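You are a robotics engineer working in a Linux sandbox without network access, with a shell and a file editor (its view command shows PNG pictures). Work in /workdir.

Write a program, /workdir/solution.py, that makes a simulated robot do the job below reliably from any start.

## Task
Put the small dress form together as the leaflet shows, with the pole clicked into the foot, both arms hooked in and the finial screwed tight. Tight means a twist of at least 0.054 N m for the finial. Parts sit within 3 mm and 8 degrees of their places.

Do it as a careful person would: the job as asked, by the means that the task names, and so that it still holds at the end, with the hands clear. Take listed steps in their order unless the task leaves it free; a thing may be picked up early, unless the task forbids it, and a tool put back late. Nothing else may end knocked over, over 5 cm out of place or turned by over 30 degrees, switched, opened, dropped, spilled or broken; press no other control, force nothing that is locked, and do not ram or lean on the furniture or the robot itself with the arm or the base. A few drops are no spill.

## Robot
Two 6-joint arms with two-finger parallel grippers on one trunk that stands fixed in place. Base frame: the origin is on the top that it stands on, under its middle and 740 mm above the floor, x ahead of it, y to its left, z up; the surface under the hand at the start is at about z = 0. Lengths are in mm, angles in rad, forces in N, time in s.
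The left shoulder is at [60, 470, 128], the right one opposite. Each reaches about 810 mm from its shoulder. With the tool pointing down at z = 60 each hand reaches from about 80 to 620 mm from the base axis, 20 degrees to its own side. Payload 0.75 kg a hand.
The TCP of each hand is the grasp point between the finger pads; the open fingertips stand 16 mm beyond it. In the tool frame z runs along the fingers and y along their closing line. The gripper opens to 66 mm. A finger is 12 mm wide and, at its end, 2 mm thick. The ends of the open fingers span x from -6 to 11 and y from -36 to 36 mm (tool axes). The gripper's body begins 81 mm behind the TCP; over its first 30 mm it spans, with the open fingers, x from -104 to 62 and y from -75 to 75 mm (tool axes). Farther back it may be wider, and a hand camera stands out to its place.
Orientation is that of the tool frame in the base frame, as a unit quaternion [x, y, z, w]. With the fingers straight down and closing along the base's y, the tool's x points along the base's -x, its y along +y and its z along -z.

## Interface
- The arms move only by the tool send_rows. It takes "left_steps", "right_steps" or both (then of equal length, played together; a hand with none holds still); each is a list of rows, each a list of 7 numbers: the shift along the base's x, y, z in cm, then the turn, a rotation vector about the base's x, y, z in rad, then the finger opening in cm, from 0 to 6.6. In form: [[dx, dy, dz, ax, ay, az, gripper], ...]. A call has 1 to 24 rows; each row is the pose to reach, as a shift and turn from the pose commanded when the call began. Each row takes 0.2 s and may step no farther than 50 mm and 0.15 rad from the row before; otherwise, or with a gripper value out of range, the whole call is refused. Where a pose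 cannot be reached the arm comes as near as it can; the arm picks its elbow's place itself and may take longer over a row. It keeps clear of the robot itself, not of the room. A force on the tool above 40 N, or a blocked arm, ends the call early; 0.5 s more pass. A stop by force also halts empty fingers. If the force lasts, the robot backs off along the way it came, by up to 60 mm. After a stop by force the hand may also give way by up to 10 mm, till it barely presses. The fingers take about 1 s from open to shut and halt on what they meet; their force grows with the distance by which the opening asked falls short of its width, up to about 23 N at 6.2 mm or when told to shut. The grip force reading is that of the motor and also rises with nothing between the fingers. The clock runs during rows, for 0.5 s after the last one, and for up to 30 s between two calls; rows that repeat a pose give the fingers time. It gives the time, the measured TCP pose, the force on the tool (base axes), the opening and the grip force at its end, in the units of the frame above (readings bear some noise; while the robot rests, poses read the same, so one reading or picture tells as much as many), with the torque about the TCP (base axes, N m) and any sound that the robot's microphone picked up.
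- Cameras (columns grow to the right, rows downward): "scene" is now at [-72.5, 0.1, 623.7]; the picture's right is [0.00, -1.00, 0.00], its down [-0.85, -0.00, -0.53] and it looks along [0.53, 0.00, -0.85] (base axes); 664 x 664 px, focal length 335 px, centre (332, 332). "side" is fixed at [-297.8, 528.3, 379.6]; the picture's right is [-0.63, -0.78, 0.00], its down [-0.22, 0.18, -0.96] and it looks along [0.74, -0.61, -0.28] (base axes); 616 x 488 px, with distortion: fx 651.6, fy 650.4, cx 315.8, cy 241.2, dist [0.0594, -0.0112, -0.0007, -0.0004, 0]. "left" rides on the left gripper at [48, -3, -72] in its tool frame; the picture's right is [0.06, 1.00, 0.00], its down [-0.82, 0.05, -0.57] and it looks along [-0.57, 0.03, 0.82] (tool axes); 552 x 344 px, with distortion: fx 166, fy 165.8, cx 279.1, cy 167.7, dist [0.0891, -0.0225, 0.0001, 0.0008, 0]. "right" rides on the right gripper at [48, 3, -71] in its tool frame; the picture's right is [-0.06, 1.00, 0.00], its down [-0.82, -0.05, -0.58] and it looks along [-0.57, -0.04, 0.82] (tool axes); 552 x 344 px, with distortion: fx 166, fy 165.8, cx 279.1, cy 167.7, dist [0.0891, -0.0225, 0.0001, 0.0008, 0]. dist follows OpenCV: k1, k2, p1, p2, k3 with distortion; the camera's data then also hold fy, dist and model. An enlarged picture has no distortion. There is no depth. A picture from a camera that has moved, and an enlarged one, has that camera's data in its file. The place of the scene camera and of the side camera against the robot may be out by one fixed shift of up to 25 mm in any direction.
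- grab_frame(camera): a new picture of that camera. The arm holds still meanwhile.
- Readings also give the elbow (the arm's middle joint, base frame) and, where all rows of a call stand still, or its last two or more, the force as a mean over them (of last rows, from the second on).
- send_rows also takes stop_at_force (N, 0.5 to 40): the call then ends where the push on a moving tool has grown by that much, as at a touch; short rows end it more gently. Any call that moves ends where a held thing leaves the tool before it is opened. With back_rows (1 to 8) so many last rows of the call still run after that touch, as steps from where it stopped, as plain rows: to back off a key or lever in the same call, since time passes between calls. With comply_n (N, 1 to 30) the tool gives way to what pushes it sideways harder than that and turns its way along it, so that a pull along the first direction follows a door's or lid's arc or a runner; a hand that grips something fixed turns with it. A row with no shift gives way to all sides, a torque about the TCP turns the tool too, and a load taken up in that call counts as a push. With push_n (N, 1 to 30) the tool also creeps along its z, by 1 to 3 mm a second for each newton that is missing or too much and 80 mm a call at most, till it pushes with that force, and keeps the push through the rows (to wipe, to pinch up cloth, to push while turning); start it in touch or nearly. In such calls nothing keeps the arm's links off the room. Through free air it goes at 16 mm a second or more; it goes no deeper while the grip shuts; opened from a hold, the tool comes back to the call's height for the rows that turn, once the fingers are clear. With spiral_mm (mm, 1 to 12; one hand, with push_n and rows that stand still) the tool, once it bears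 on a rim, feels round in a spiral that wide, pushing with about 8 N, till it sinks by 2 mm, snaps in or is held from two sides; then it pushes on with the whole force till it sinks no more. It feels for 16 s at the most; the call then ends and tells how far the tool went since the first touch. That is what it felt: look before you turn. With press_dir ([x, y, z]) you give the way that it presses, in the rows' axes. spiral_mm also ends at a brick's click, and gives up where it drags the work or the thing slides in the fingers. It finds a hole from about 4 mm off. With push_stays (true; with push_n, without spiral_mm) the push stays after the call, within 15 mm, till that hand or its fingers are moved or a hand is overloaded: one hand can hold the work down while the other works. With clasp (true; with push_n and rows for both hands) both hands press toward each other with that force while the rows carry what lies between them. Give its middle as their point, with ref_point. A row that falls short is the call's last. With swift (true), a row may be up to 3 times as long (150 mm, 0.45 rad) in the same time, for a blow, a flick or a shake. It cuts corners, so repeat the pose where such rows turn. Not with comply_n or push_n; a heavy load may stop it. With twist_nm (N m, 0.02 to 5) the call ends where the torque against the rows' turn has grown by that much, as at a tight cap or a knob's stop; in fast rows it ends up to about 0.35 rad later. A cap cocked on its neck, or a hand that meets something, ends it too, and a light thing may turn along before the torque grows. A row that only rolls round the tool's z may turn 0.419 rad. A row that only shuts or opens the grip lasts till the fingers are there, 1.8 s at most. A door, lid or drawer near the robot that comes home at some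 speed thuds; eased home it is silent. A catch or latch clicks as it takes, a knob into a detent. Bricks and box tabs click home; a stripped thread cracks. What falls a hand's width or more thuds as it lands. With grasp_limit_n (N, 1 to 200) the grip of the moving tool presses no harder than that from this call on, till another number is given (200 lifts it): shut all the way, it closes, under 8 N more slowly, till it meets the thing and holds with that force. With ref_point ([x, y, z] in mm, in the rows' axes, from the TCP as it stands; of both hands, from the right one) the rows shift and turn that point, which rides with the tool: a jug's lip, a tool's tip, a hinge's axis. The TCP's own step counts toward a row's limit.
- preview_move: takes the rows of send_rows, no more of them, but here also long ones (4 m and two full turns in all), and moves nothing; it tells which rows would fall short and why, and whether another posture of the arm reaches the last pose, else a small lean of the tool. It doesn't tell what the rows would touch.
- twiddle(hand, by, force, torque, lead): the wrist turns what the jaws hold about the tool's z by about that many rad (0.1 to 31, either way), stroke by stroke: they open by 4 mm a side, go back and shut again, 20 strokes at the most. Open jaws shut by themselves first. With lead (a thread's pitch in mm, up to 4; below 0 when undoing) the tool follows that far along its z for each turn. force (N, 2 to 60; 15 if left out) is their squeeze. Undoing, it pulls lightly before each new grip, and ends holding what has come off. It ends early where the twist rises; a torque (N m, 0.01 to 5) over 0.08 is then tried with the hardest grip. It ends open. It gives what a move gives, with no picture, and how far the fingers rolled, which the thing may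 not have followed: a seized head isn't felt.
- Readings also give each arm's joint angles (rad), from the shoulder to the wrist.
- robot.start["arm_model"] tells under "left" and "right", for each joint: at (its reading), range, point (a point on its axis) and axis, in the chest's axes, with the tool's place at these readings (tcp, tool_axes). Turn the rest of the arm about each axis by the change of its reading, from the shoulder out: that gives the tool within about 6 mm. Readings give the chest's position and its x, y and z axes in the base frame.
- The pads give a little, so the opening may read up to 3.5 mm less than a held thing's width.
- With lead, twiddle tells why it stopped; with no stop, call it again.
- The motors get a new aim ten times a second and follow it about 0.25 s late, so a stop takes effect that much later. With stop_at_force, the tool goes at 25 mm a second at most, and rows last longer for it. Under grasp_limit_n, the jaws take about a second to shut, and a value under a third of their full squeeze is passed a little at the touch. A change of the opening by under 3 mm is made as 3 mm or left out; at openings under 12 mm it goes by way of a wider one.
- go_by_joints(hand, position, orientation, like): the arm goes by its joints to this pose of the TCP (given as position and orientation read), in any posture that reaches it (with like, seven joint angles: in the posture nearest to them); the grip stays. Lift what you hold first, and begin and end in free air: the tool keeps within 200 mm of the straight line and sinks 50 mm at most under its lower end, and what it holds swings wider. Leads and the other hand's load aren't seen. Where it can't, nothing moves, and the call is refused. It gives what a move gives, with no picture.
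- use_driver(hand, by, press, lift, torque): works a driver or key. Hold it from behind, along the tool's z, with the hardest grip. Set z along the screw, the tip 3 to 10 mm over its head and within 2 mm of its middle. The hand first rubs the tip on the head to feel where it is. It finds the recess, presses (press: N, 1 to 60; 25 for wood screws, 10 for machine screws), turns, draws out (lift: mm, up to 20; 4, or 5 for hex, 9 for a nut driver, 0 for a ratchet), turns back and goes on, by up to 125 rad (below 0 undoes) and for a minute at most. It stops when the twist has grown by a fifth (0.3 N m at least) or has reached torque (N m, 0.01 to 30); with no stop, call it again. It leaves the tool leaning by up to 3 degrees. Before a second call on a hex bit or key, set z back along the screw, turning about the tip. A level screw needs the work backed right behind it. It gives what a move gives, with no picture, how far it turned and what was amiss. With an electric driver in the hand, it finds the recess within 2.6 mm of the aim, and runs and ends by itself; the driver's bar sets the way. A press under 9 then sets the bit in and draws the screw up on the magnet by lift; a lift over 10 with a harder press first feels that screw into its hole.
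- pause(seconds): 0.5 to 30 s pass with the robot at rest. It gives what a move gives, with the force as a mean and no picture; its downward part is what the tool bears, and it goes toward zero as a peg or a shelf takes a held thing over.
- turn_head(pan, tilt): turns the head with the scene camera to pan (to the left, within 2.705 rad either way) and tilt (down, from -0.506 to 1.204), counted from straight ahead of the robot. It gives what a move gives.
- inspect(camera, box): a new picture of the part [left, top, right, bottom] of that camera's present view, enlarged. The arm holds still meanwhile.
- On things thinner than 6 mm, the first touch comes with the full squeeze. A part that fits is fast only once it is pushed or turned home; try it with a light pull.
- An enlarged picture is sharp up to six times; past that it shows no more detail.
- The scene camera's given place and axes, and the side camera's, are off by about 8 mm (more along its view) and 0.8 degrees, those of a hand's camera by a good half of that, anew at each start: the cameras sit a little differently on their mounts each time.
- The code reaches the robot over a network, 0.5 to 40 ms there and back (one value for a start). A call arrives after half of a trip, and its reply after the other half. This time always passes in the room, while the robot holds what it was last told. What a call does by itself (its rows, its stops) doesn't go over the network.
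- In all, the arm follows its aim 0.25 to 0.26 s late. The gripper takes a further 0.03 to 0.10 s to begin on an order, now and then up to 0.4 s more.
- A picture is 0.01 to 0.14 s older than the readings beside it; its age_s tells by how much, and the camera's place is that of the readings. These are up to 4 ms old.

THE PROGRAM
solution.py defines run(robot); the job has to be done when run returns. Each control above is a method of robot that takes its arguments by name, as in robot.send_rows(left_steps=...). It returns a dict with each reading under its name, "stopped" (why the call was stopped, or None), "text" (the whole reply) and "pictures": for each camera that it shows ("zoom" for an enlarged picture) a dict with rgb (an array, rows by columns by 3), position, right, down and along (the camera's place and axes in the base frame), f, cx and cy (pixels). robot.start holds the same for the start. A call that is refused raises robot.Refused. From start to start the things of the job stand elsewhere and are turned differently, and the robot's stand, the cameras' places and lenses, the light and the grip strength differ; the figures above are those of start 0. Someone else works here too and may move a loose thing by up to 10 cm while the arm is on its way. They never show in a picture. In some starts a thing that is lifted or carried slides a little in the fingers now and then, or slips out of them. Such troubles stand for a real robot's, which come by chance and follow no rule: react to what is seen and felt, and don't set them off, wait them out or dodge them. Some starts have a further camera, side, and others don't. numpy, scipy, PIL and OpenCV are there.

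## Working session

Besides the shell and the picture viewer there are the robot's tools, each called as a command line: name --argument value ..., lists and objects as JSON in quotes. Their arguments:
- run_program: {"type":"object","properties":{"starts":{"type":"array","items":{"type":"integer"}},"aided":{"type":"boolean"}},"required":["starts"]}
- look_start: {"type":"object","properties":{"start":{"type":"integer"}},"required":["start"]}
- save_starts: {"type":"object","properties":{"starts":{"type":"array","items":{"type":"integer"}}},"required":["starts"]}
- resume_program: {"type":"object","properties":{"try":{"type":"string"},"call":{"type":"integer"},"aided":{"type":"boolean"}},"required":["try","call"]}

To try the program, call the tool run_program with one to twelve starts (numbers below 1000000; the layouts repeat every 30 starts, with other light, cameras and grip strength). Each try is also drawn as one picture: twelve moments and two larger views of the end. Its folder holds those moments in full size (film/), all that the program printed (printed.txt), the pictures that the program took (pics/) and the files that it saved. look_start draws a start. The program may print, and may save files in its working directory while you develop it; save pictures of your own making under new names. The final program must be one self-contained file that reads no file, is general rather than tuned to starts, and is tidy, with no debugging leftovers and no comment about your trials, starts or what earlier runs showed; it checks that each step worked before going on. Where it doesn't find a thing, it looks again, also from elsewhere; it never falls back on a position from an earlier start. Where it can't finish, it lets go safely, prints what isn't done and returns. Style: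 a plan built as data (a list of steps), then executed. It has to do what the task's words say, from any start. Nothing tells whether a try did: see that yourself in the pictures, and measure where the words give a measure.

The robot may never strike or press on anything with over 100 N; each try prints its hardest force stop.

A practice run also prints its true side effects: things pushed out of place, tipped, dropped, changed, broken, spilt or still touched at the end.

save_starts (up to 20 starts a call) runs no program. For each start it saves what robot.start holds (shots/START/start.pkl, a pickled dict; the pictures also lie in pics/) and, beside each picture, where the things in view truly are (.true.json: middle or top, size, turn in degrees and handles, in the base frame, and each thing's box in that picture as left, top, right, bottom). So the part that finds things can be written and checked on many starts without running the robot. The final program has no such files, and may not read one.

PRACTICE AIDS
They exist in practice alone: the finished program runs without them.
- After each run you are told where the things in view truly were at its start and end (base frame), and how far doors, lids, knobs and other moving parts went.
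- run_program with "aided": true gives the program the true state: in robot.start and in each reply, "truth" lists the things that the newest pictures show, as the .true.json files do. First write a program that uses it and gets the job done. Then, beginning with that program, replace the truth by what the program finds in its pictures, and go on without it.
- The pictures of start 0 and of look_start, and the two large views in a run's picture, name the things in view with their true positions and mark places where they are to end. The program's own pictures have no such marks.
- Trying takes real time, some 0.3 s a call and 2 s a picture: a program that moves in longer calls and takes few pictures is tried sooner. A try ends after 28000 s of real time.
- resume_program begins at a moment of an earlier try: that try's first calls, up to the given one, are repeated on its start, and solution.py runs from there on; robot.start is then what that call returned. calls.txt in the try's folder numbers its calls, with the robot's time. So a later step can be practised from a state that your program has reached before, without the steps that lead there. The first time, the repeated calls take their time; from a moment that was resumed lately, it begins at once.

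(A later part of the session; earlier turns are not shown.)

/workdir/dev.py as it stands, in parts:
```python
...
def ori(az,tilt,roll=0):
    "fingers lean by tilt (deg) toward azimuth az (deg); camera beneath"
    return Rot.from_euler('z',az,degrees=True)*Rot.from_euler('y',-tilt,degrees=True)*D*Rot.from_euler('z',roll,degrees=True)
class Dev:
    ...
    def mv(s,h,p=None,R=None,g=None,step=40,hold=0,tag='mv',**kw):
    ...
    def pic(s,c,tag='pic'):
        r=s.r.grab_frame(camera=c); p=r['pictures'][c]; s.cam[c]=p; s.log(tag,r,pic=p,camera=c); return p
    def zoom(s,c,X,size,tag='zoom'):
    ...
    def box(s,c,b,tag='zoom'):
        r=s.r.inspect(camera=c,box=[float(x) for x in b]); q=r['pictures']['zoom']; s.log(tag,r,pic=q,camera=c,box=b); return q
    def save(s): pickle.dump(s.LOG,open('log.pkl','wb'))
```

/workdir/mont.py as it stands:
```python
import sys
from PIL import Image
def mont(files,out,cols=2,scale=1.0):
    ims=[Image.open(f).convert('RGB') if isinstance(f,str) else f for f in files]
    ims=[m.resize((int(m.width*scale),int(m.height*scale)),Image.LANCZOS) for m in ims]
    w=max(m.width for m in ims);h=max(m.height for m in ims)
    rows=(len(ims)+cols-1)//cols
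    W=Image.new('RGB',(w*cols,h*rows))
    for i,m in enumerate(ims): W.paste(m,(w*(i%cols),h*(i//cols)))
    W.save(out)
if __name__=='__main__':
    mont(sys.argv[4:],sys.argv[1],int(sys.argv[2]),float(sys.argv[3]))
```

View /workdir/m1.png

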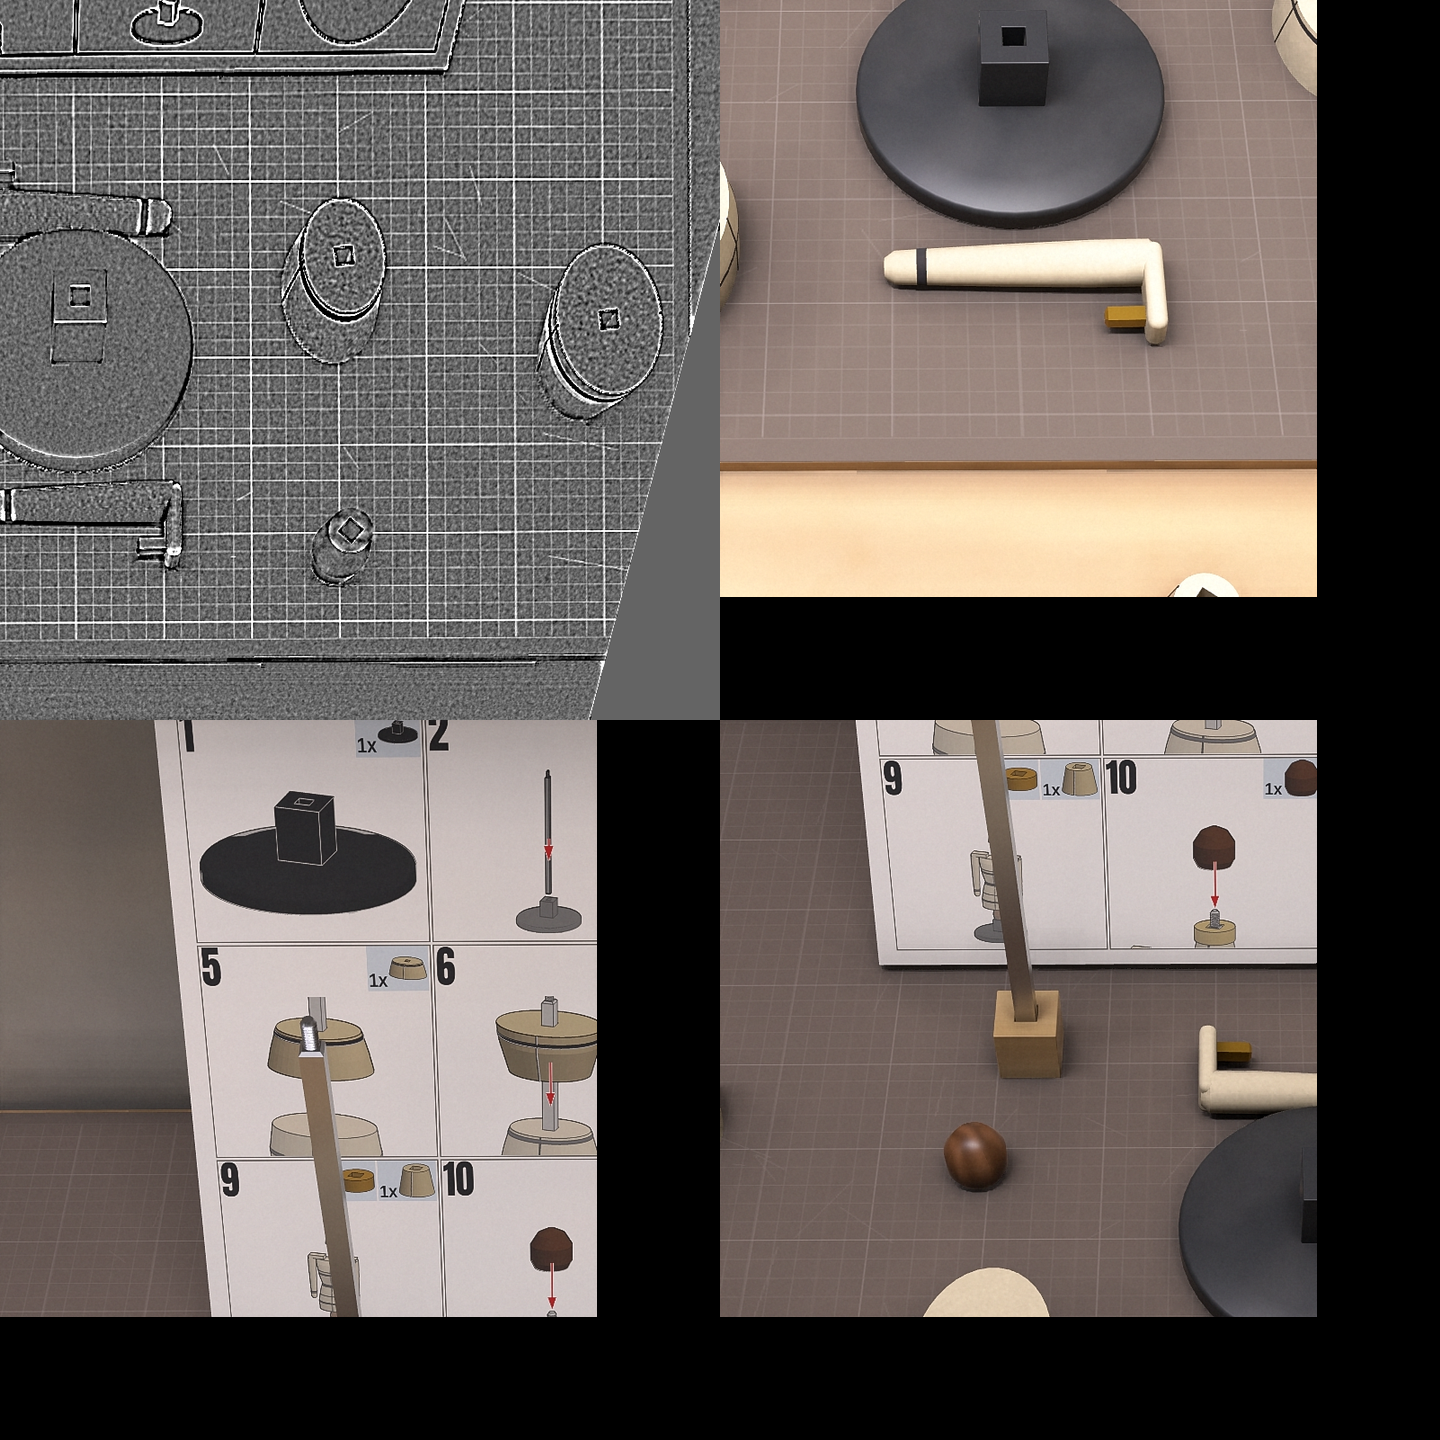

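```bash
cd /workdir
cat > solution.py <<'E'
import sys; sys.path.insert(0,'/workdir')
from dev import *
def run(robot):
    d=Dev(robot); rng=np.random.default_rng(1)
    d.mv('left',[260,330,330],D); d.mv('right',[260,-330,330],D)
    d.pic('scene',tag='scene'); d.zoom('scene',[380,110,9],400,tag='scz'); d.zoom('scene',[380,-190,9],400,tag='scz')
    for h,s in(('left',1),('right',-1)):
        for i in range(26):
            az=-s*rng.uniform(-40,110); tilt=rng.choice([0,0,rng.uniform(0,45)])
            if i%2: p=[rng.uniform(280,420),s*rng.uniform(-60,300),rng.uniform(290,330)]
            else: p=[rng.uniform(240,310),s*rng.uniform(-20,280),rng.uniform(110,180)]; tilt=min(tilt,25)
            if i%2: d.mv(h,[*d.cmd[h][0][:2],310]); d.mv(h,p,ori(az,tilt),hold=1)
            else: d.mv(h,[p[0],p[1],310],ori(az,tilt)); d.mv(h,p,hold=1)
            d.pic(h,tag='cal'); 
            if i%2: d.box(h,[138,0,414,172],tag='calz')
        d.mv(h,[260,330*s,330],D)
    d.mv('right',[250,-30,300],ori(90,80)); d.pic('scene',tag='hand'); d.zoom('scene',[250,-100,320],330,tag='hand')
    d.mv('left',[250,200,330],ori(-90,55),g=0); d.mv('left',hold=4);d.pic('left',tag='hand'); d.zoom('left',[250,-60,300],260,tag='hand')
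    d.mv('right',[250,-30,300],ori(90,80,60)); d.pic('scene',tag='hand'); d.zoom('scene',[250,-100,320],330,tag='hand')
    d.mv('right',[250,-30,300],ori(90,80,-120),g=2); d.pic('scene',tag='hand'); d.zoom('scene',[250,-100,320],330,tag='hand')
    d.save()
E
```

```text
(no output)
```

run_program --starts '[0,31,4]'

```text
start 0: the program ran to its end; ended at 215 s after 202 calls; force stops 0; side effects: none; picture: runs/007_start0/film.png
truly, at the start (base frame, mm): wooden stem middle [264.0, -187.0, 24.0], turned -42.0 degrees; hip block middle [299.0, 101.0, 28.0], turned -6.0 degrees; waist block middle [415.0, -185.0, 23.0], turned -173.0 degrees; chest block middle [374.0, -325.0, 26.0], turned -173.0 degrees; shoulder block middle [427.0, 264.0, 23.0], turned -36.0 degrees; neck block middle [147.0, -103.0, 11.0], turned -35.0 degrees; neck plate middle [258.0, 272.0, 14.0], turned -148.0 degrees; padded arm middle [280.0, -42.0, 17.0], turned 0.0 degrees; padded arm middle [466.0, -38.0, 17.0], turned -180.0 degrees; square pole middle [485.0, 95.0, 123.0], turned -90.0 degrees; finial middle [418.0, 115.0, 22.0], turned -101.0 degrees; dress form foot middle [380.0, -40.0, 32.0], turned -90.0 degrees; brown project board middle [470.0, -40.0, 19.0], turned -90.0 degrees; leaflet middle [634.0, -40.0, 142.0], turned -90.0 degrees
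truly, at the end (base frame, mm): wooden stem middle [264.0, -187.0, 24.0], turned -42.0 degrees; hip block middle [299.0, 101.0, 28.0], turned -6.0 degrees; waist block middle [415.0, -185.0, 23.0], turned -173.0 degrees; chest block middle [374.0, -325.0, 26.0], turned -173.0 degrees; shoulder block middle [427.0, 264.0, 23.0], turned -36.0 degrees; neck block middle [147.0, -103.0, 11.0], turned -35.0 degrees; neck plate middle [258.0, 272.0, 14.0], turned -148.0 degrees; padded arm middle [280.0, -42.0, 17.0], turned 0.0 degrees; padded arm middle [466.0, -38.0, 17.0], turned -180.0 degrees; square pole middle [485.0, 95.0, 123.0], turned -90.0 degrees; finial middle [418.0, 115.0, 22.0], turned -101.0 degrees; dress form foot middle [380.0, -40.0, 32.0], turned -90.0 degrees; brown project board middle [470.0, -40.0, 19.0], turned -90.0 degrees

start 31: the program ran to its end; ended at 221 s after 202 calls; force stops 0; side effects: none; picture: runs/007_start31/film.png
truly, at the start (base frame, mm): wooden stem middle [270.0, -188.0, 24.0], turned 33.0 degrees; hip block middle [284.0, 227.0, 28.0], turned 135.0 degrees; waist block middle [446.0, -238.0, 23.0], turned 169.0 degrees; chest block middle [326.0, -289.0, 26.0], turned 31.0 degrees; shoulder block middle [401.0, 274.0, 23.0], turned 47.0 degrees; neck block middle [147.0, 59.0, 11.0], turned 163.0 degrees; neck plate middle [390.0, 95.0, 14.0], turned -105.0 degrees; padded arm middle [280.0, -42.0, 17.0], turned 0.0 degrees; padded arm middle [466.0, -38.0, 17.0], turned -180.0 degrees; square pole middle [485.0, 95.0, 123.0], turned -90.0 degrees; finial middle [438.0, 135.0, 22.0], turned -141.0 degrees; dress form foot middle [380.0, -40.0, 32.0], turned -90.0 degrees; brown project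 board middle [470.0, -40.0, 19.0], turned -90.0 degrees; leaflet middle [634.0, -40.0, 142.0], turned -90.0 degrees
truly, at the end (base frame, mm): wooden stem middle [270.0, -188.0, 24.0], turned 33.0 degrees; hip block middle [284.0, 227.0, 28.0], turned 135.0 degrees; waist block middle [446.0, -238.0, 23.0], turned 169.0 degrees; chest block middle [326.0, -289.0, 26.0], turned 31.0 degrees; shoulder block middle [401.0, 274.0, 23.0], turned 47.0 degrees; neck block middle [147.0, 59.0, 11.0], turned 163.0 degrees; neck plate middle [390.0, 95.0, 14.0], turned -105.0 degrees; padded arm middle [280.0, -42.0, 17.0], turned 0.0 degrees; padded arm middle [466.0, -38.0, 17.0], turned -180.0 degrees; square pole middle [485.0, 95.0, 123.0], turned -90.0 degrees; finial middle [438.0, 135.0, 22.0], turned -141.0 degrees; dress form foot middle [380.0, -40.0, 32.0], turned -90.0 degrees; brown project board middle [470.0, -40.0, 19.0], turned -90.0 degrees

start 4: the program ran to its end; ended at 221 s after 202 calls; force stops 0; side effects: none; picture: runs/007_start4/film.png
truly, at the start (base frame, mm): wooden stem middle [314.0, -144.0, 24.0], turned 104.0 degrees; hip block middle [296.0, 212.0, 28.0], turned 121.0 degrees; waist block middle [417.0, -158.0, 23.0], turned 14.0 degrees; chest block middle [429.0, -261.0, 26.0], turned 126.0 degrees; shoulder block middle [421.0, 258.0, 23.0], turned 53.0 degrees; neck block middle [119.0, 51.0, 11.0], turned -153.0 degrees; neck plate middle [501.0, -161.0, 14.0], turned 98.0 degrees; padded arm middle [280.0, -42.0, 17.0], turned 0.0 degrees; padded arm middle [466.0, -38.0, 17.0], turned -180.0 degrees; square pole middle [485.0, 95.0, 123.0], turned -90.0 degrees; finial middle [395.0, 82.0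, 22.0], turned 19.0 degrees; dress form foot middle [380.0, -40.0, 32.0], turned -90.0 degrees; brown project board middle [470.0, -40.0, 19.0], turned -90.0 degrees; leaflet middle [634.0, -40.0, 142.0], turned -90.0 degrees
truly, at the end (base frame, mm): wooden stem middle [314.0, -144.0, 24.0], turned 104.0 degrees; hip block middle [296.0, 212.0, 28.0], turned 121.0 degrees; waist block middle [417.0, -158.0, 23.0], turned 14.0 degrees; chest block middle [429.0, -261.0, 26.0], turned 126.0 degrees; shoulder block middle [421.0, 258.0, 23.0], turned 53.0 degrees; neck block middle [119.0, 51.0, 11.0], turned -153.0 degrees; neck plate middle [501.0, -161.0, 14.0], turned 98.0 degrees; padded arm middle [280.0, -42.0, 17.0], turned 0.0 degrees; padded arm middle [466.0, -38.0, 17.0], turned -180.0 degrees; square pole middle [485.0, 95.0, 123.0], turned -90.0 degrees; finial middle [395.0, 82.0, 22.0], turned 19.0 degrees; dress form foot middle [380.0, -40.0, 32.0], turned -90.0 degrees; brown project board middle [470.0, -40.0, 19.0], turned -90.0 degrees
```

```bash
cd /workdir
python3 - <<'E'
import pickle,numpy as np,cv2
from PIL import Image
from mont import mont
L=pickle.load(open('runs/007_start31/log.pkl','rb'))
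P=[Image.fromarray(e['pic']['rgb']) for e in L if e['tag']=='hand']
mont([P[1],P[5],P[7],P[2],P[3]],'m1.png',3,0.9)
def ridge(rgb):
    g=np.log(rgb.astype(np.float32).mean(2)+8)
    g=cv2.GaussianBlur(g,(0,0),.7)
    return g-cv2.GaussianBlur(g,(0,0),2.0)
P=[]
for e in [e for e in L if e['tag'] in('cal','calz')][3:6]:
    P+=[Image.fromarray(e['pic']['rgb']),Image.fromarray(np.clip(ridge(e['pic']['rgb'])*3000+100,0,255).astype(np.uint8))]
mont(P,'m2.png',2,1)
E
```

```text
(no output)
```

View /workdir/m1.png

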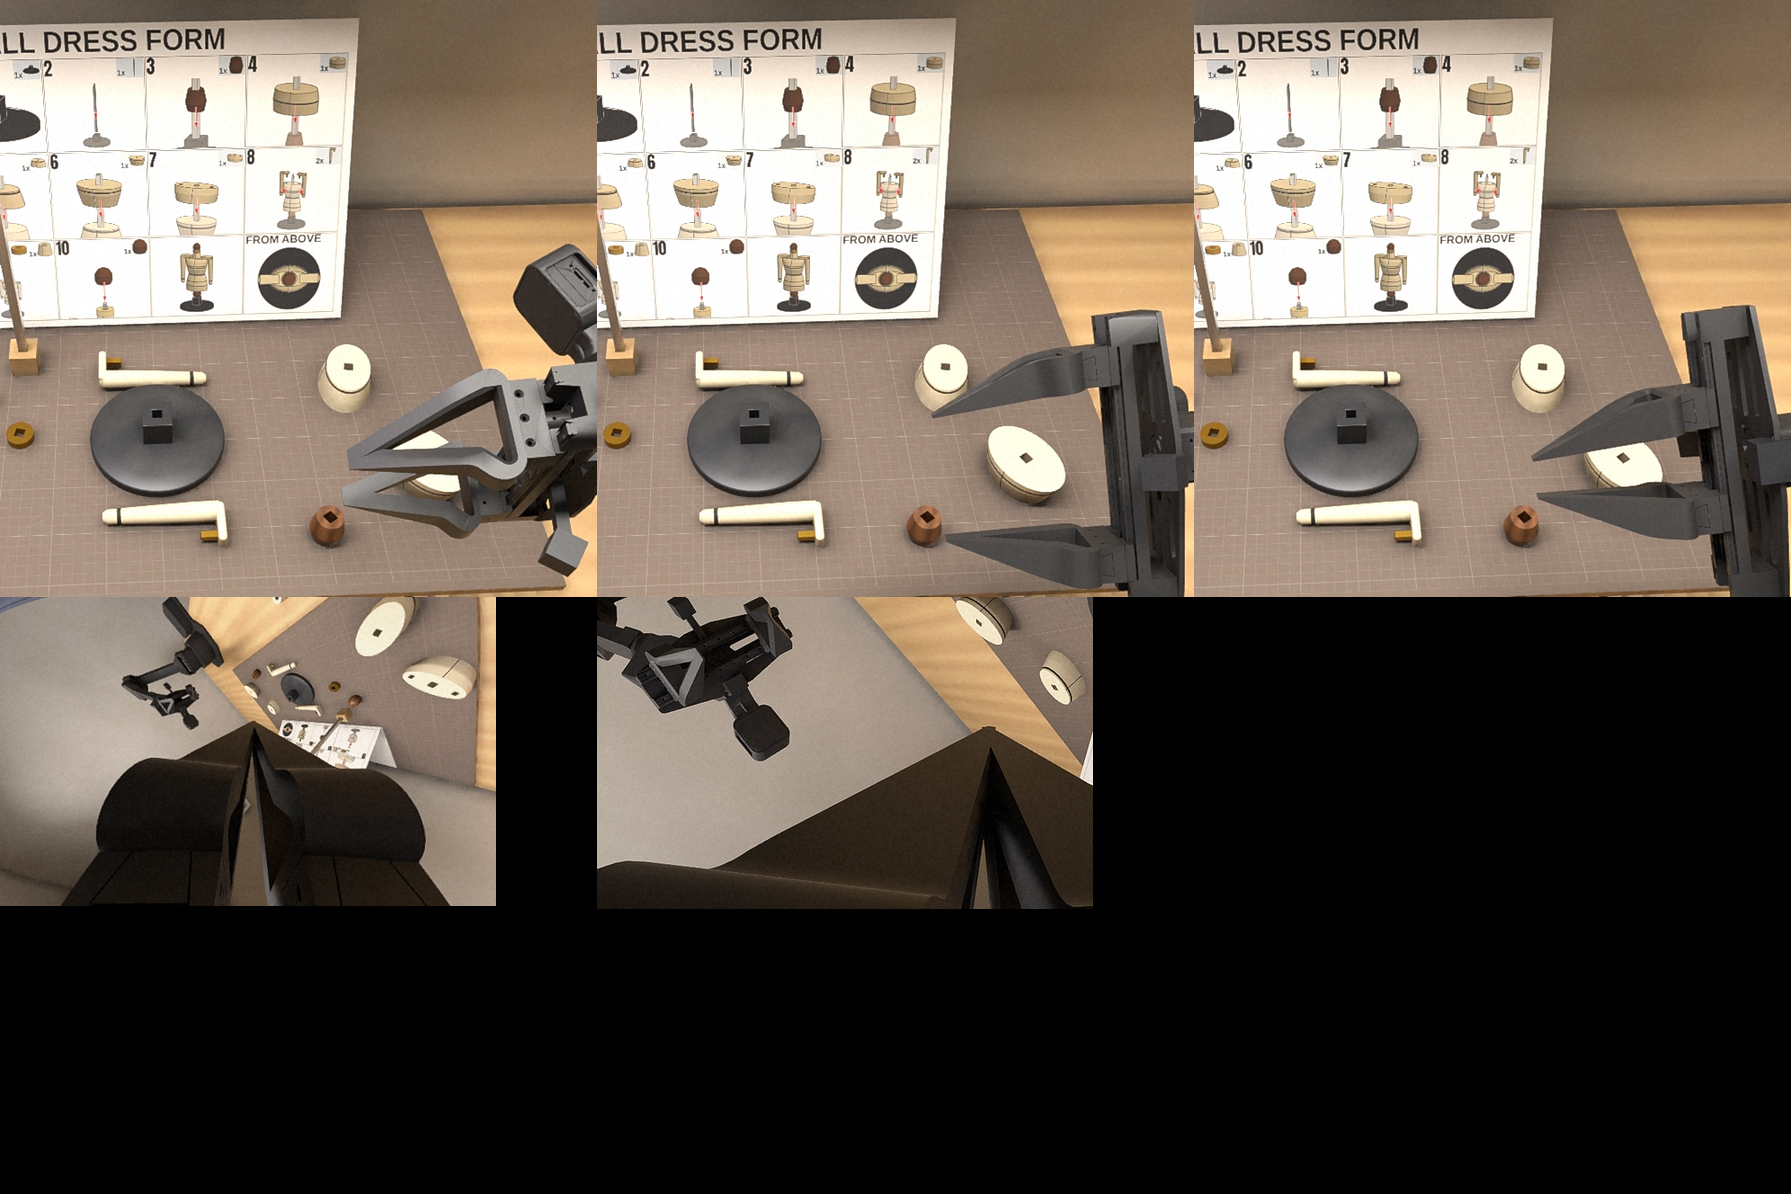

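View /workdir/m2.png

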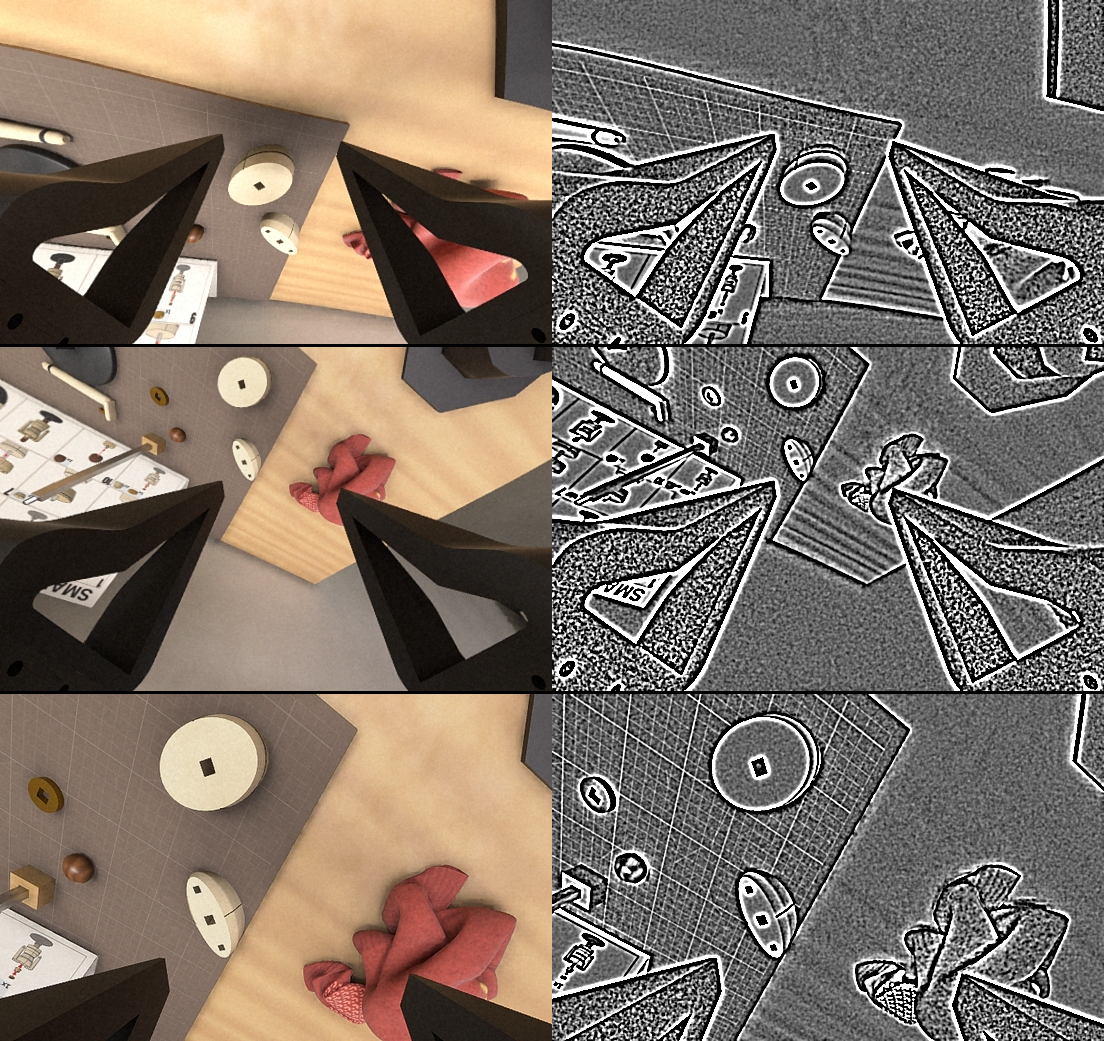

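```bash
cd /workdir; mkdir -p src; cat > src/a_base.py <<'E'
"""Puts the small dress form together: pole, stem, four body blocks, two arms, neck, plate, finial.

The arms are soft and read their own place badly, so everything is measured by sight. The grid on the
project board is the common frame ("world") of all cameras; known shapes are fitted to picture edges.
Lengths are in mm, angles in rad. A pose is a 4 x 4 matrix.
"""
import cv2
import numpy as np
from scipy.ndimage import gaussian_filter1d
from scipy.spatial.transform import Rotation

DEG = np.pi / 180
EX, EY, EZ = np.eye(3)
BOARD_TOP = 9.0


class Trouble(Exception):
    """A step that did not work."""


# ---------------------------------------------------------------- geometry

def rot(vector):
    return cv2.Rodrigues(np.asarray(vector, float))[0]


def rotvec(matrix):
    return Rotation.from_matrix(matrix[:3, :3]).as_rotvec()


def pose(position=(0, 0, 0), rotation=None):
    out = np.eye(4)
    out[:3, 3] = position
    if rotation is not None:
        out[:3, :3] = rotation
    return out


def inv(p):
    return pose(-p[:3, :3].T @ p[:3, 3], p[:3, :3].T)


def apply(p, points):
    return np.asarray(points, float) @ p[:3, :3].T + p[:3, 3]


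def nudge(p, step):
    """The pose shifted by step[:3] and turned about its own origin by step[3:], in outer axes."""
    return pose(p[:3, 3] + step[:3], rot(step[3:]) @ p[:3, :3])


def gap(a, b):
    """The step that nudges pose b to pose a."""
    return np.r_[a[:3, 3] - b[:3, 3], rotvec(a[:3, :3] @ b[:3, :3].T)]


def shifted(p, shift):
    return pose(p[:3, 3] + shift, p[:3, :3])


def upright(position, yaw):
    return pose(position, rot(EZ * yaw))


def yaw_of(p):
    return np.arctan2(p[1, 0] - p[0, 1], p[0, 0] + p[1, 1])


def lean_of(p):
    return np.arccos(np.clip(p[2, 2], -1, 1))


def wrap(angle, period=2 * np.pi):
    return (angle + period / 2) % period - period / 2


def norm(v):
    return np.linalg.norm(v, axis=-1)


def unit(v):
    return v / np.maximum(norm(v), 1e-12)[..., None]


def spread(shift, turn):
    """Standard deviations of a pose: mm and degrees, each one number or three."""
    return np.r_[np.ones(3) * shift, np.ones(3) * turn * DEG]
E
cat > src/b_view.py <<'E'
# ---------------------------------------------------------------- pictures

class View:
    """A picture without distortion and the pose of its camera (right, down, along) in the world."""

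    def __init__(self, picture, camera):
        self.rgb = np.asarray(picture["rgb"], np.float32)
        self.f = float(picture["f"])
        self.centre = np.array([picture["cx"], picture["cy"]], float) - 0.5
        self.size = np.array(self.rgb.shape[1::-1])
        self.camera = camera
        self.log = np.log(cv2.GaussianBlur(self.rgb, (0, 0), 0.6) + 12)

    def project(self, points):
        local = apply(inv(self.camera), points)
        return self.f * local[..., :2] / np.maximum(local[..., 2:], 1e-3) + self.centre

    def rays(self, pixels):
        xy = (np.asarray(pixels, float) - self.centre) / self.f
        return np.concatenate([xy, np.ones_like(xy[..., :1])], -1) @ self.camera[:3, :3].T

    def on_level(self, pixels, z):
        rays, eye = self.rays(pixels), self.camera[:3, 3]
        return eye + rays * ((z - eye[2]) / np.minimum(rays[..., 2:], -1e-6))

    def inside(self, pixels, margin=2):
        return np.all((pixels >= margin) & (pixels < self.size - 1 - margin), axis=-1)

    def depth(self, points):
        return (points - self.camera[:3, 3]) @ self.camera[:3, 2]

    def frame(self, points, tangents):
        """Pixels of points on an edge, and the unit tangents and normals of the edge in the picture."""
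        pixels = self.project(points)
        along = unit(self.project(points + 0.05 * tangents) - pixels)
        return pixels, along, np.stack([along[:, 1], -along[:, 0]], -1)

    def slopes(self, points, normals):
        """How far pixels move along their normals for each mm that their points move in the world."""
        local = apply(inv(self.camera), points)
        z = local[:, 2:]
        rows = np.c_[normals, -np.sum(normals * local[:, :2], 1, keepdims=True) / z] * self.f / z
        return rows @ self.camera[:3, :3].T


def sample(image, pixels):
    flat = np.clip(pixels, -1e4, 1e4).reshape(len(pixels), -1, 2).astype(np.float32)
    out = cv2.remap(image, flat[..., 0], flat[..., 1], cv2.INTER_LINEAR, borderMode=cv2.BORDER_REPLICATE)
    return out.reshape(pixels.shape[:-1] + image.shape[2:])


def strips(image, pixels, along, normals, offsets, half_length):
    """Profiles of an image across an edge, each a mean over a short piece of it."""
    lengths = np.linspace(-1, 1, 7)[None, :] * np.reshape(half_length, (-1, 1))
    grid = (pixels[:, None, None] + offsets[None, :, None, None] * normals[:, None, None]
            + lengths[:, None, :, None] * along[:, None, None])
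    return sample(image, grid).mean(2)


def peaks(profiles, offsets, preference):
    """Offset and height of the best local maximum in each profile."""
    middle = profiles[:, 1:-1]
    is_peak = (middle >= profiles[:, :-2]) & (middle > profiles[:, 2:])
    at = np.argmax(np.where(is_peak, middle * preference[..., 1:-1], -1e9), 1) + 1
    row = np.arange(len(at))
    a, b, c = profiles[row, at - 1], profiles[row, at], profiles[row, at + 1]
    fine = np.clip(0.5 * (a - c) / np.minimum(a - 2 * b + c, -1e-9), -1, 1)
    return offsets[at] + fine * (offsets[1] - offsets[0]), np.where(is_peak[row, at - 1], b, 0)


def solve_step(rows, misses, sigma, offset, information):
    """One robust least-squares step with a prior; gives the step and the information gained."""
    step = np.zeros(rows.shape[1])
    for scale in (6, 3, 1.5, 1.5):
        weights = 1 / (1 + ((misses - rows @ step) / (scale * sigma)) ** 2) ** 2 / sigma ** 2
        gained = rows.T @ (rows * weights[:, None])
        step = np.linalg.solve(gained + information, rows.T @ (weights * misses) - information @ offset)
    return step, gained
E
cat > src/c_grid.py <<'E'
# ---------------------------------------------------------------- the board's grid

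GRID_STEP = 50.0
BOARD_X, BOARD_Y = (-170.0, 350.0), (-350.0, 350.0)


def line_image(view):
    """Thin bright lines on the dull board; zero near strong edges and on other colours."""
    grey = view.log.mean(2)
    ridge = grey - cv2.GaussianBlur(grey, (0, 0), 2.2)
    calm = cv2.medianBlur(view.log, 5)
    level = calm.mean(2)
    kernel = np.ones((7, 7), np.uint8)
    contrast = cv2.dilate(level, kernel) - cv2.erode(level, kernel)
    warmth = calm[..., 0] - calm[..., 2]
    board = (contrast < 0.16) & (level > 3.9) & (level < 5.3) & (warmth > -0.1) & (warmth < 0.45)
    board = cv2.erode(board.astype(np.uint8), np.ones((3, 3), np.uint8))
    return np.clip(ridge, -0.05, 0.08) * board, board


def over_board(points, margin=0.0):
    return ((points[..., 0] > BOARD_X[0] - margin) & (points[..., 0] < BOARD_X[1] + margin)
            & (np.abs(points[..., 1]) < BOARD_Y[1] + margin))


def sharpest_turn(rays, weights, family, reach, bin_width):
    """The turn (about the family's axis and z) that gathers the pixels of one family of lines best."""
    def score(about_axis, about_z):
        turned = rays @ rot(np.eye(3)[family] * about_axis + EZ * about_z).T.astype(np.float32)
        angle = np.arctan2(turned[:, family], -turned[:, 2])
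        counts = np.bincount(((angle + 3.2) / bin_width).astype(int), weights)
        broad = gaussian_filter1d(counts, 5)
        return np.sum((gaussian_filter1d(counts, 0.7) - broad) ** 2 / (broad + 3 * weights.mean()))

    best = np.zeros(2)
    for width, step in ((reach, 0.6 * DEG), (0.6 * DEG, 0.15 * DEG)):
        ticks = np.arange(-np.ceil(width / step), np.ceil(width / step) + 1) * step
        best = max((best + (a, b) for a in ticks for b in ticks), key=lambda t: score(*t))
    return best


def seek_grid(view, lines, reach):
    """Rough camera pose from the directions, spacing and phase of the grid, up to whole squares."""
    rows, columns = np.nonzero(lines > 0.012)
    pixels = np.c_[columns, rows]
    near = over_board(view.on_level(pixels, BOARD_TOP), 60)
    if near.sum() < 300:
        return None
    pixels, weights = pixels[near], lines[rows, columns][near]
    keep = np.argsort(-weights)[:6000]
    pixels, weights = pixels[keep], weights[keep]
    rays = view.rays(pixels).astype(np.float32)
    (rx, rz0), (ry, rz1) = (sharpest_turn(rays, weights, k, reach, 1.0 / view.f) for k in (0, 1))
    x_axis, y_axis = rot([0, ry, rz1]).T @ EX, rot([rx, 0, rz0]).T @ EY
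    u, _, vt = np.linalg.svd(np.array([x_axis, y_axis, np.cross(x_axis, y_axis)]))
    turn = u @ vt
    rays = rays @ turn.T
    slope = rays[:, :2] / np.maximum(-rays[:, 2:], 1e-3)
    eye = view.camera[:3, 3]
    found = []
    for height in (eye[2] - BOARD_TOP) + np.arange(-22, 22.1, 0.5):
        total, shift = 0.0, []
        for k in (0, 1):
            phase = (eye[k] + height * slope[:, k]) % GRID_STEP
            counts = np.bincount((phase * 2).astype(int) % 100, weights, 100)
            counts = gaussian_filter1d(counts, 1.5, mode="wrap")
            total += counts.max()
            shift.append(-wrap((np.argmax(counts) + 0.5) / 2, GRID_STEP))
        found.append((total, eye[0] + shift[0], eye[1] + shift[1], height + BOARD_TOP))
    return pose(max(found)[1:], turn @ view.camera[:3, :3])


def grid_pieces():
    points, tangents = [], []
    for x in np.arange(-150, 301, GRID_STEP):
        for y in np.arange(-325, 326, 10.0):
            points.append((x, y, BOARD_TOP))
            tangents.append(EY)
    for y in np.arange(-300, 301, GRID_STEP):
        for x in np.arange(-145, 326, 10.0):
            points.append((x, y, BOARD_TOP))
            tangents.append(EX)
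    return np.array(points), np.array(tangents)


GRID_POINTS, GRID_TANGENTS = grid_pieces()


def track_grid(views, camera, sigma, reaches=(4, 3, 2, 1.5)):
    """Camera pose that lays the grid on its lines in views taken from one place.

    Gives the pose, its information matrix, and the number and share of line pieces that were found.
    """
    images = [line_image(v) for v in views]
    prior, information = camera, np.diag(1 / sigma ** 2)
    gained, count, share = np.zeros((6, 6)), 0, 0.0
    for reach in reaches:
        rows, misses, tried = [], [], 0
        offsets = np.arange(-reach - 0.5, reach + 0.6, 0.5)
        for view, (lines, board) in zip(views, images):
            view.camera = camera
            pixels, along, normals = view.frame(GRID_POINTS, GRID_TANGENTS)
            seen = view.inside(pixels, 6) & (view.depth(GRID_POINTS) > 20)
            seen[seen] = board[tuple(np.round(pixels[seen]).astype(int).T[::-1])] > 0
            if not seen.any():
                continue
            points, pixels, along, normals = GRID_POINTS[seen], pixels[seen], along[seen], normals[seen]
            half = norm(view.project(points + 4 * GRID_TANGENTS[seen]) - pixels)
            miss, height = peaks(strips(lines, pixels, along, normals, offsets, half), offsets,
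                                 np.ones_like(offsets))
            good = height > 0.012
            tried += len(good)
            slopes = view.slopes(points[good], normals[good])
            rows.append(-np.c_[slopes, np.cross(points[good] - camera[:3, 3], slopes)])
            misses.append(miss[good])
        if sum(map(len, misses)) < 12:
            return prior, np.zeros((6, 6)), 0, 0.0
        rows, misses = np.concatenate(rows), np.concatenate(misses)
        step, gained = solve_step(rows, misses, 0.4, gap(camera, prior), information)
        camera = nudge(camera, step)
        count = int(np.sum(np.abs(misses - rows @ step) < 0.6))
        share = count / tried
    for view in views:
        view.camera = camera
    return camera, gained, count, share
E
cat > lib.py <<'E'
import glob,pickle
for _f in sorted(glob.glob('/workdir/src/*.py')): exec(compile(open(_f).read(),_f,'exec'))
from PIL import Image
from mont import mont
np.set_printoptions(precision=2,suppress=True,linewidth=200)
def campose(p):
    R=np.array([p['right'],p['down'],p['along']]).T; u,_,vt=np.linalg.svd(R); return pose(p['position'],u@vt)
def pinhole(p):
    if 'dist' not in p: return p
    K=np.array([[p['f'],0,p['cx']-.5],[0,p['fy'],p['cy']-.5],[0,0,1]]);K2=K.copy();K2[1,1]=p['f']
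    q=dict(p);q['rgb']=cv2.undistort(p['rgb'],K,np.array(p['dist']),None,K2);return q
def dots(view,pts,col=(0,255,0),im=None,S=2):
    if im is None: im=cv2.resize(view.rgb.astype(np.uint8),None,fx=S,fy=S,interpolation=cv2.INTER_CUBIC)
    pts=np.asarray(pts)
    if len(pts)==0: return im
    uv=view.project(pts)[view.depth(pts)>5] if pts.shape[1]==3 else pts
    for u in uv[view.inside(uv)]: cv2.circle(im,tuple(np.round(((u+.5)*S-.5)*16).astype(int).tolist()),16,col,-1,cv2.LINE_AA,4)
    return im
E
cat > t_grid.py <<'E'
from lib import *
import time,sys
W=pose([-380,40,0])
out={}
for s in (0,31,4):
    L=pickle.load(open(f'runs/007_start{s}/log.pkl','rb'))
    ims=[]
    for i,e in enumerate(L):
        if e['tag'] not in('scz','cal','calz'): continue
        if e['tag']=='cal' and L[i+1]['tag']=='calz': continue
        c0=W@campose(e['pic']); v=View(pinhole(e['pic']),c0); t=time.time()
        c=seek_grid(v,line_image(v)[0],8*DEG)
        if c is None: continue
        c,H,n,sh=track_grid([v],c,spread(10,3))
        g=gap(c,c0); sd=np.sqrt(np.diag(np.linalg.inv(H+1e-6*np.eye(6))))
        if s==0: print(i,e['camera'],n,round(sh,2),g[:3],g[3:]/DEG,sd[:3].max().round(2),(sd[3:].max()/DEG).round(2),round(time.time()-t,1))
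        out[s,i]=(e['camera'],c,H,n,sh)
pickle.dump(out,open('grid.pkl','wb'))
E
python3 t_grid.py
```

```text
4 scene 393 0.9 [-10.44   3.35  15.48] [ 0.14  0.07 -0.28] 0.28 0.02 0.4
5 scene 387 0.88 [-10.47   2.86  15.77] [ 0.18  0.08 -0.27] 0.29 0.02 0.4
8 left 199 0.62 [-2.48  1.38  0.97] [-4.71  3.8  -1.86] 0.19 0.05 0.2
12 left 293 0.86 [ 0.84  5.88 -0.13] [-4.1   3.21 -5.8 ] 0.42 0.06 0.3
15 left 168 0.61 [-4.59 -3.74  1.7 ] [-4.37  3.08 -0.65] 0.3 0.06 0.2
19 left 204 0.91 [-4.64 -2.04  0.61] [-5.1   1.38 -4.09] 0.45 0.07 0.3
22 left 130 0.44 [-3.37 -2.43  1.1 ] [-2.82  2.31 -0.61] 0.42 0.1 0.2
26 left 201 0.98 [ 0.11  5.56 -6.18] [ 0.13  5.47 -3.38] 0.47 0.08 0.3
29 left 112 0.55 [-4.6  -4.56  2.26] [-4.59  0.9  -0.42] 0.84 0.19 0.2
33 left 105 0.99 [-2.52  2.51 -3.69] [-2.85  4.17 -3.58] 0.97 0.17 0.2
36 left 161 0.66 [-2.92 -1.81  2.45] [-4.61  1.41 -0.53] 0.29 0.08 0.2
40 left 150 0.89 [-4.21 -1.63 -1.92] [-5.96  1.43 -3.97] 0.76 0.12 0.2
43 left 129 0.7 [-3.48  2.9  -4.29] [-1.66  4.7  -0.63] 0.49 0.17 0.2
50 left 140 0.8 [-1.44  2.66 -1.95] [-1.23  4.58 -1.14] 0.43 0.12 0.2
54 left 343 0.84 [-1.88  2.58  2.26] [-4.95  1.93 -3.93] 0.3 0.04 0.2
57 left 145 0.53 [-6.31 -0.01 -1.31] [-4.6   3.68 -1.53] 0.36 0.09 0.2
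61 left 102 0.91 [-6.85 -0.92 -6.64] [-0.72  4.53 -3.74] 1.32 0.14 0.2
64 left 105 0.69 [-2.89 -2.83  2.73] [-4.06  3.2  -0.52] 0.31 0.08 0.2
68 left 216 0.96 [-6.03 -0.31 -0.89] [-3.07  3.48 -4.17] 0.41 0.06 0.2
71 left 189 0.6 [-5.99 -3.65 -1.4 ] [-5.37  2.28 -1.53] 0.5 0.1 0.2
75 left 130 0.86 [-2.86 -3.44 -0.28] [-5.83 -0.58 -4.15] 0.75 0.13 0.2
78 left 119 0.83 [-2.46 -3.74  1.25] [-4.64  1.89 -0.81] 0.42 0.11 0.2
82 left 237 0.86 [-2.82  2.73  2.14] [-5.49  2.2  -4.27] 0.48 0.07 0.2
85 left 110 0.54 [-6.41 -1.58 -1.38] [-4.66  3.25 -0.64] 0.51 0.15 0.2
89 left 212 0.87 [-1.81  3.02  3.2 ] [-4.77  3.27 -4.33] 0.75 0.11 0.3
92 left 119 0.47 [-7.47 -1.57 -3.91] [-5.35  2.74 -1.73] 0.67 0.15 0.2
96 left 394 0.86 [-5.23 -2.14  2.21] [-4.5   1.47 -3.3 ] 0.25 0.04 0.2
100 right 214 0.61 [-5.12  4.71  3.41] [ 4.96  2.51 -2.05] 0.23 0.06 0.2
104 right 195 0.92 [-2.2  -1.57 -1.76] [3.   3.59 1.88] 0.48 0.06 0.3
107 right 197 0.48 [-6.23  1.59  0.11] [ 3.72  4.25 -0.68] 0.26 0.08 0.2
111 right 366 0.91 [-3.9  -2.04 -1.14] [4.67 1.59 0.45] 0.31 0.05 0.3
114 right 190 0.49 [-8.14  4.76  0.85] [ 4.62  2.71 -1.29] 0.32 0.08 0.2
118 right 303 0.87 [-4.46  1.02  0.87] [3.68 3.28 0.76] 0.23 0.04 0.3
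121 right 168 0.54 [-4.87  4.5   3.98] [ 5.1   2.4  -2.08] 0.28 0.07 0.2
125 right 302 0.88 [-3.64 -0.17 -1.3 ] [2.74 4.03 1.53] 0.24 0.04 0.3
128 right 276 0.7 [-4.74  4.04  2.21] [ 4.73  2.42 -2.07] 0.17 0.04 0.2
132 right 258 0.81 [-4.2   2.52 -3.54] [3.59 1.75 1.79] 0.46 0.07 0.3
135 right 172 0.55 [-5.27  4.34  3.73] [ 5.23  2.26 -1.95] 0.32 0.07 0.2
139 right 304 0.87 [-3.9   1.18 -1.79] [3.88 1.74 1.56] 0.45 0.06 0.3
142 right 159 0.64 [-5.43  4.53  3.86] [ 5.31  2.22 -1.9 ] 0.36 0.08 0.2
146 right 294 0.89 [-5.53  1.06  0.43] [4.77 2.17 0.14] 0.43 0.07 0.3
149 right 113 0.41 [-5.62  1.46  0.9 ] [ 3.91  4.43 -0.88] 0.45 0.11 0.2
153 right 222 0.79 [-5.06 -1.37  3.9 ] [4.72 3.24 0.63] 0.47 0.07 0.3
156 right 165 0.43 [-4.44  4.81  2.75] [ 4.91  1.51 -1.82] 0.35 0.09 0.2
160 right 239 0.84 [-3.26  3.19  6.99] [ 3.95  2.5  -1.43] 0.38 0.05 0.3
163 right 100 0.46 [-3.83  4.14  4.59] [ 4.77  3.2  -2.3 ] 0.45 0.12 0.2
167 right 359 0.86 [-5.09  0.98  4.14] [4.62 2.63 1.92] 0.37 0.06 0.3
170 right 132 0.4 [-6.8   5.01  4.06] [ 3.99  3.88 -2.2 ] 0.3 0.05 0.2
174 right 252 0.83 [-5.22 -0.37  3.47] [5.46 2.02 0.14] 0.49 0.07 0.3
177 right 163 0.58 [-6.49  5.87  0.68] [ 4.84  1.64 -2.15] 0.44 0.08 0.2
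181 right 117 1.0 [-6.71  2.65  2.53] [ 5.73 -0.2   0.2 ] 1.74 0.26 0.2
184 right 97 0.63 [-4.82  3.9   3.9 ] [ 4.46  3.41 -2.1 ] 0.66 0.16 0.2
188 right 217 0.74 [-7.27 -2.36 13.25] [6.86 0.84 1.28] 0.54 0.07 0.3
```

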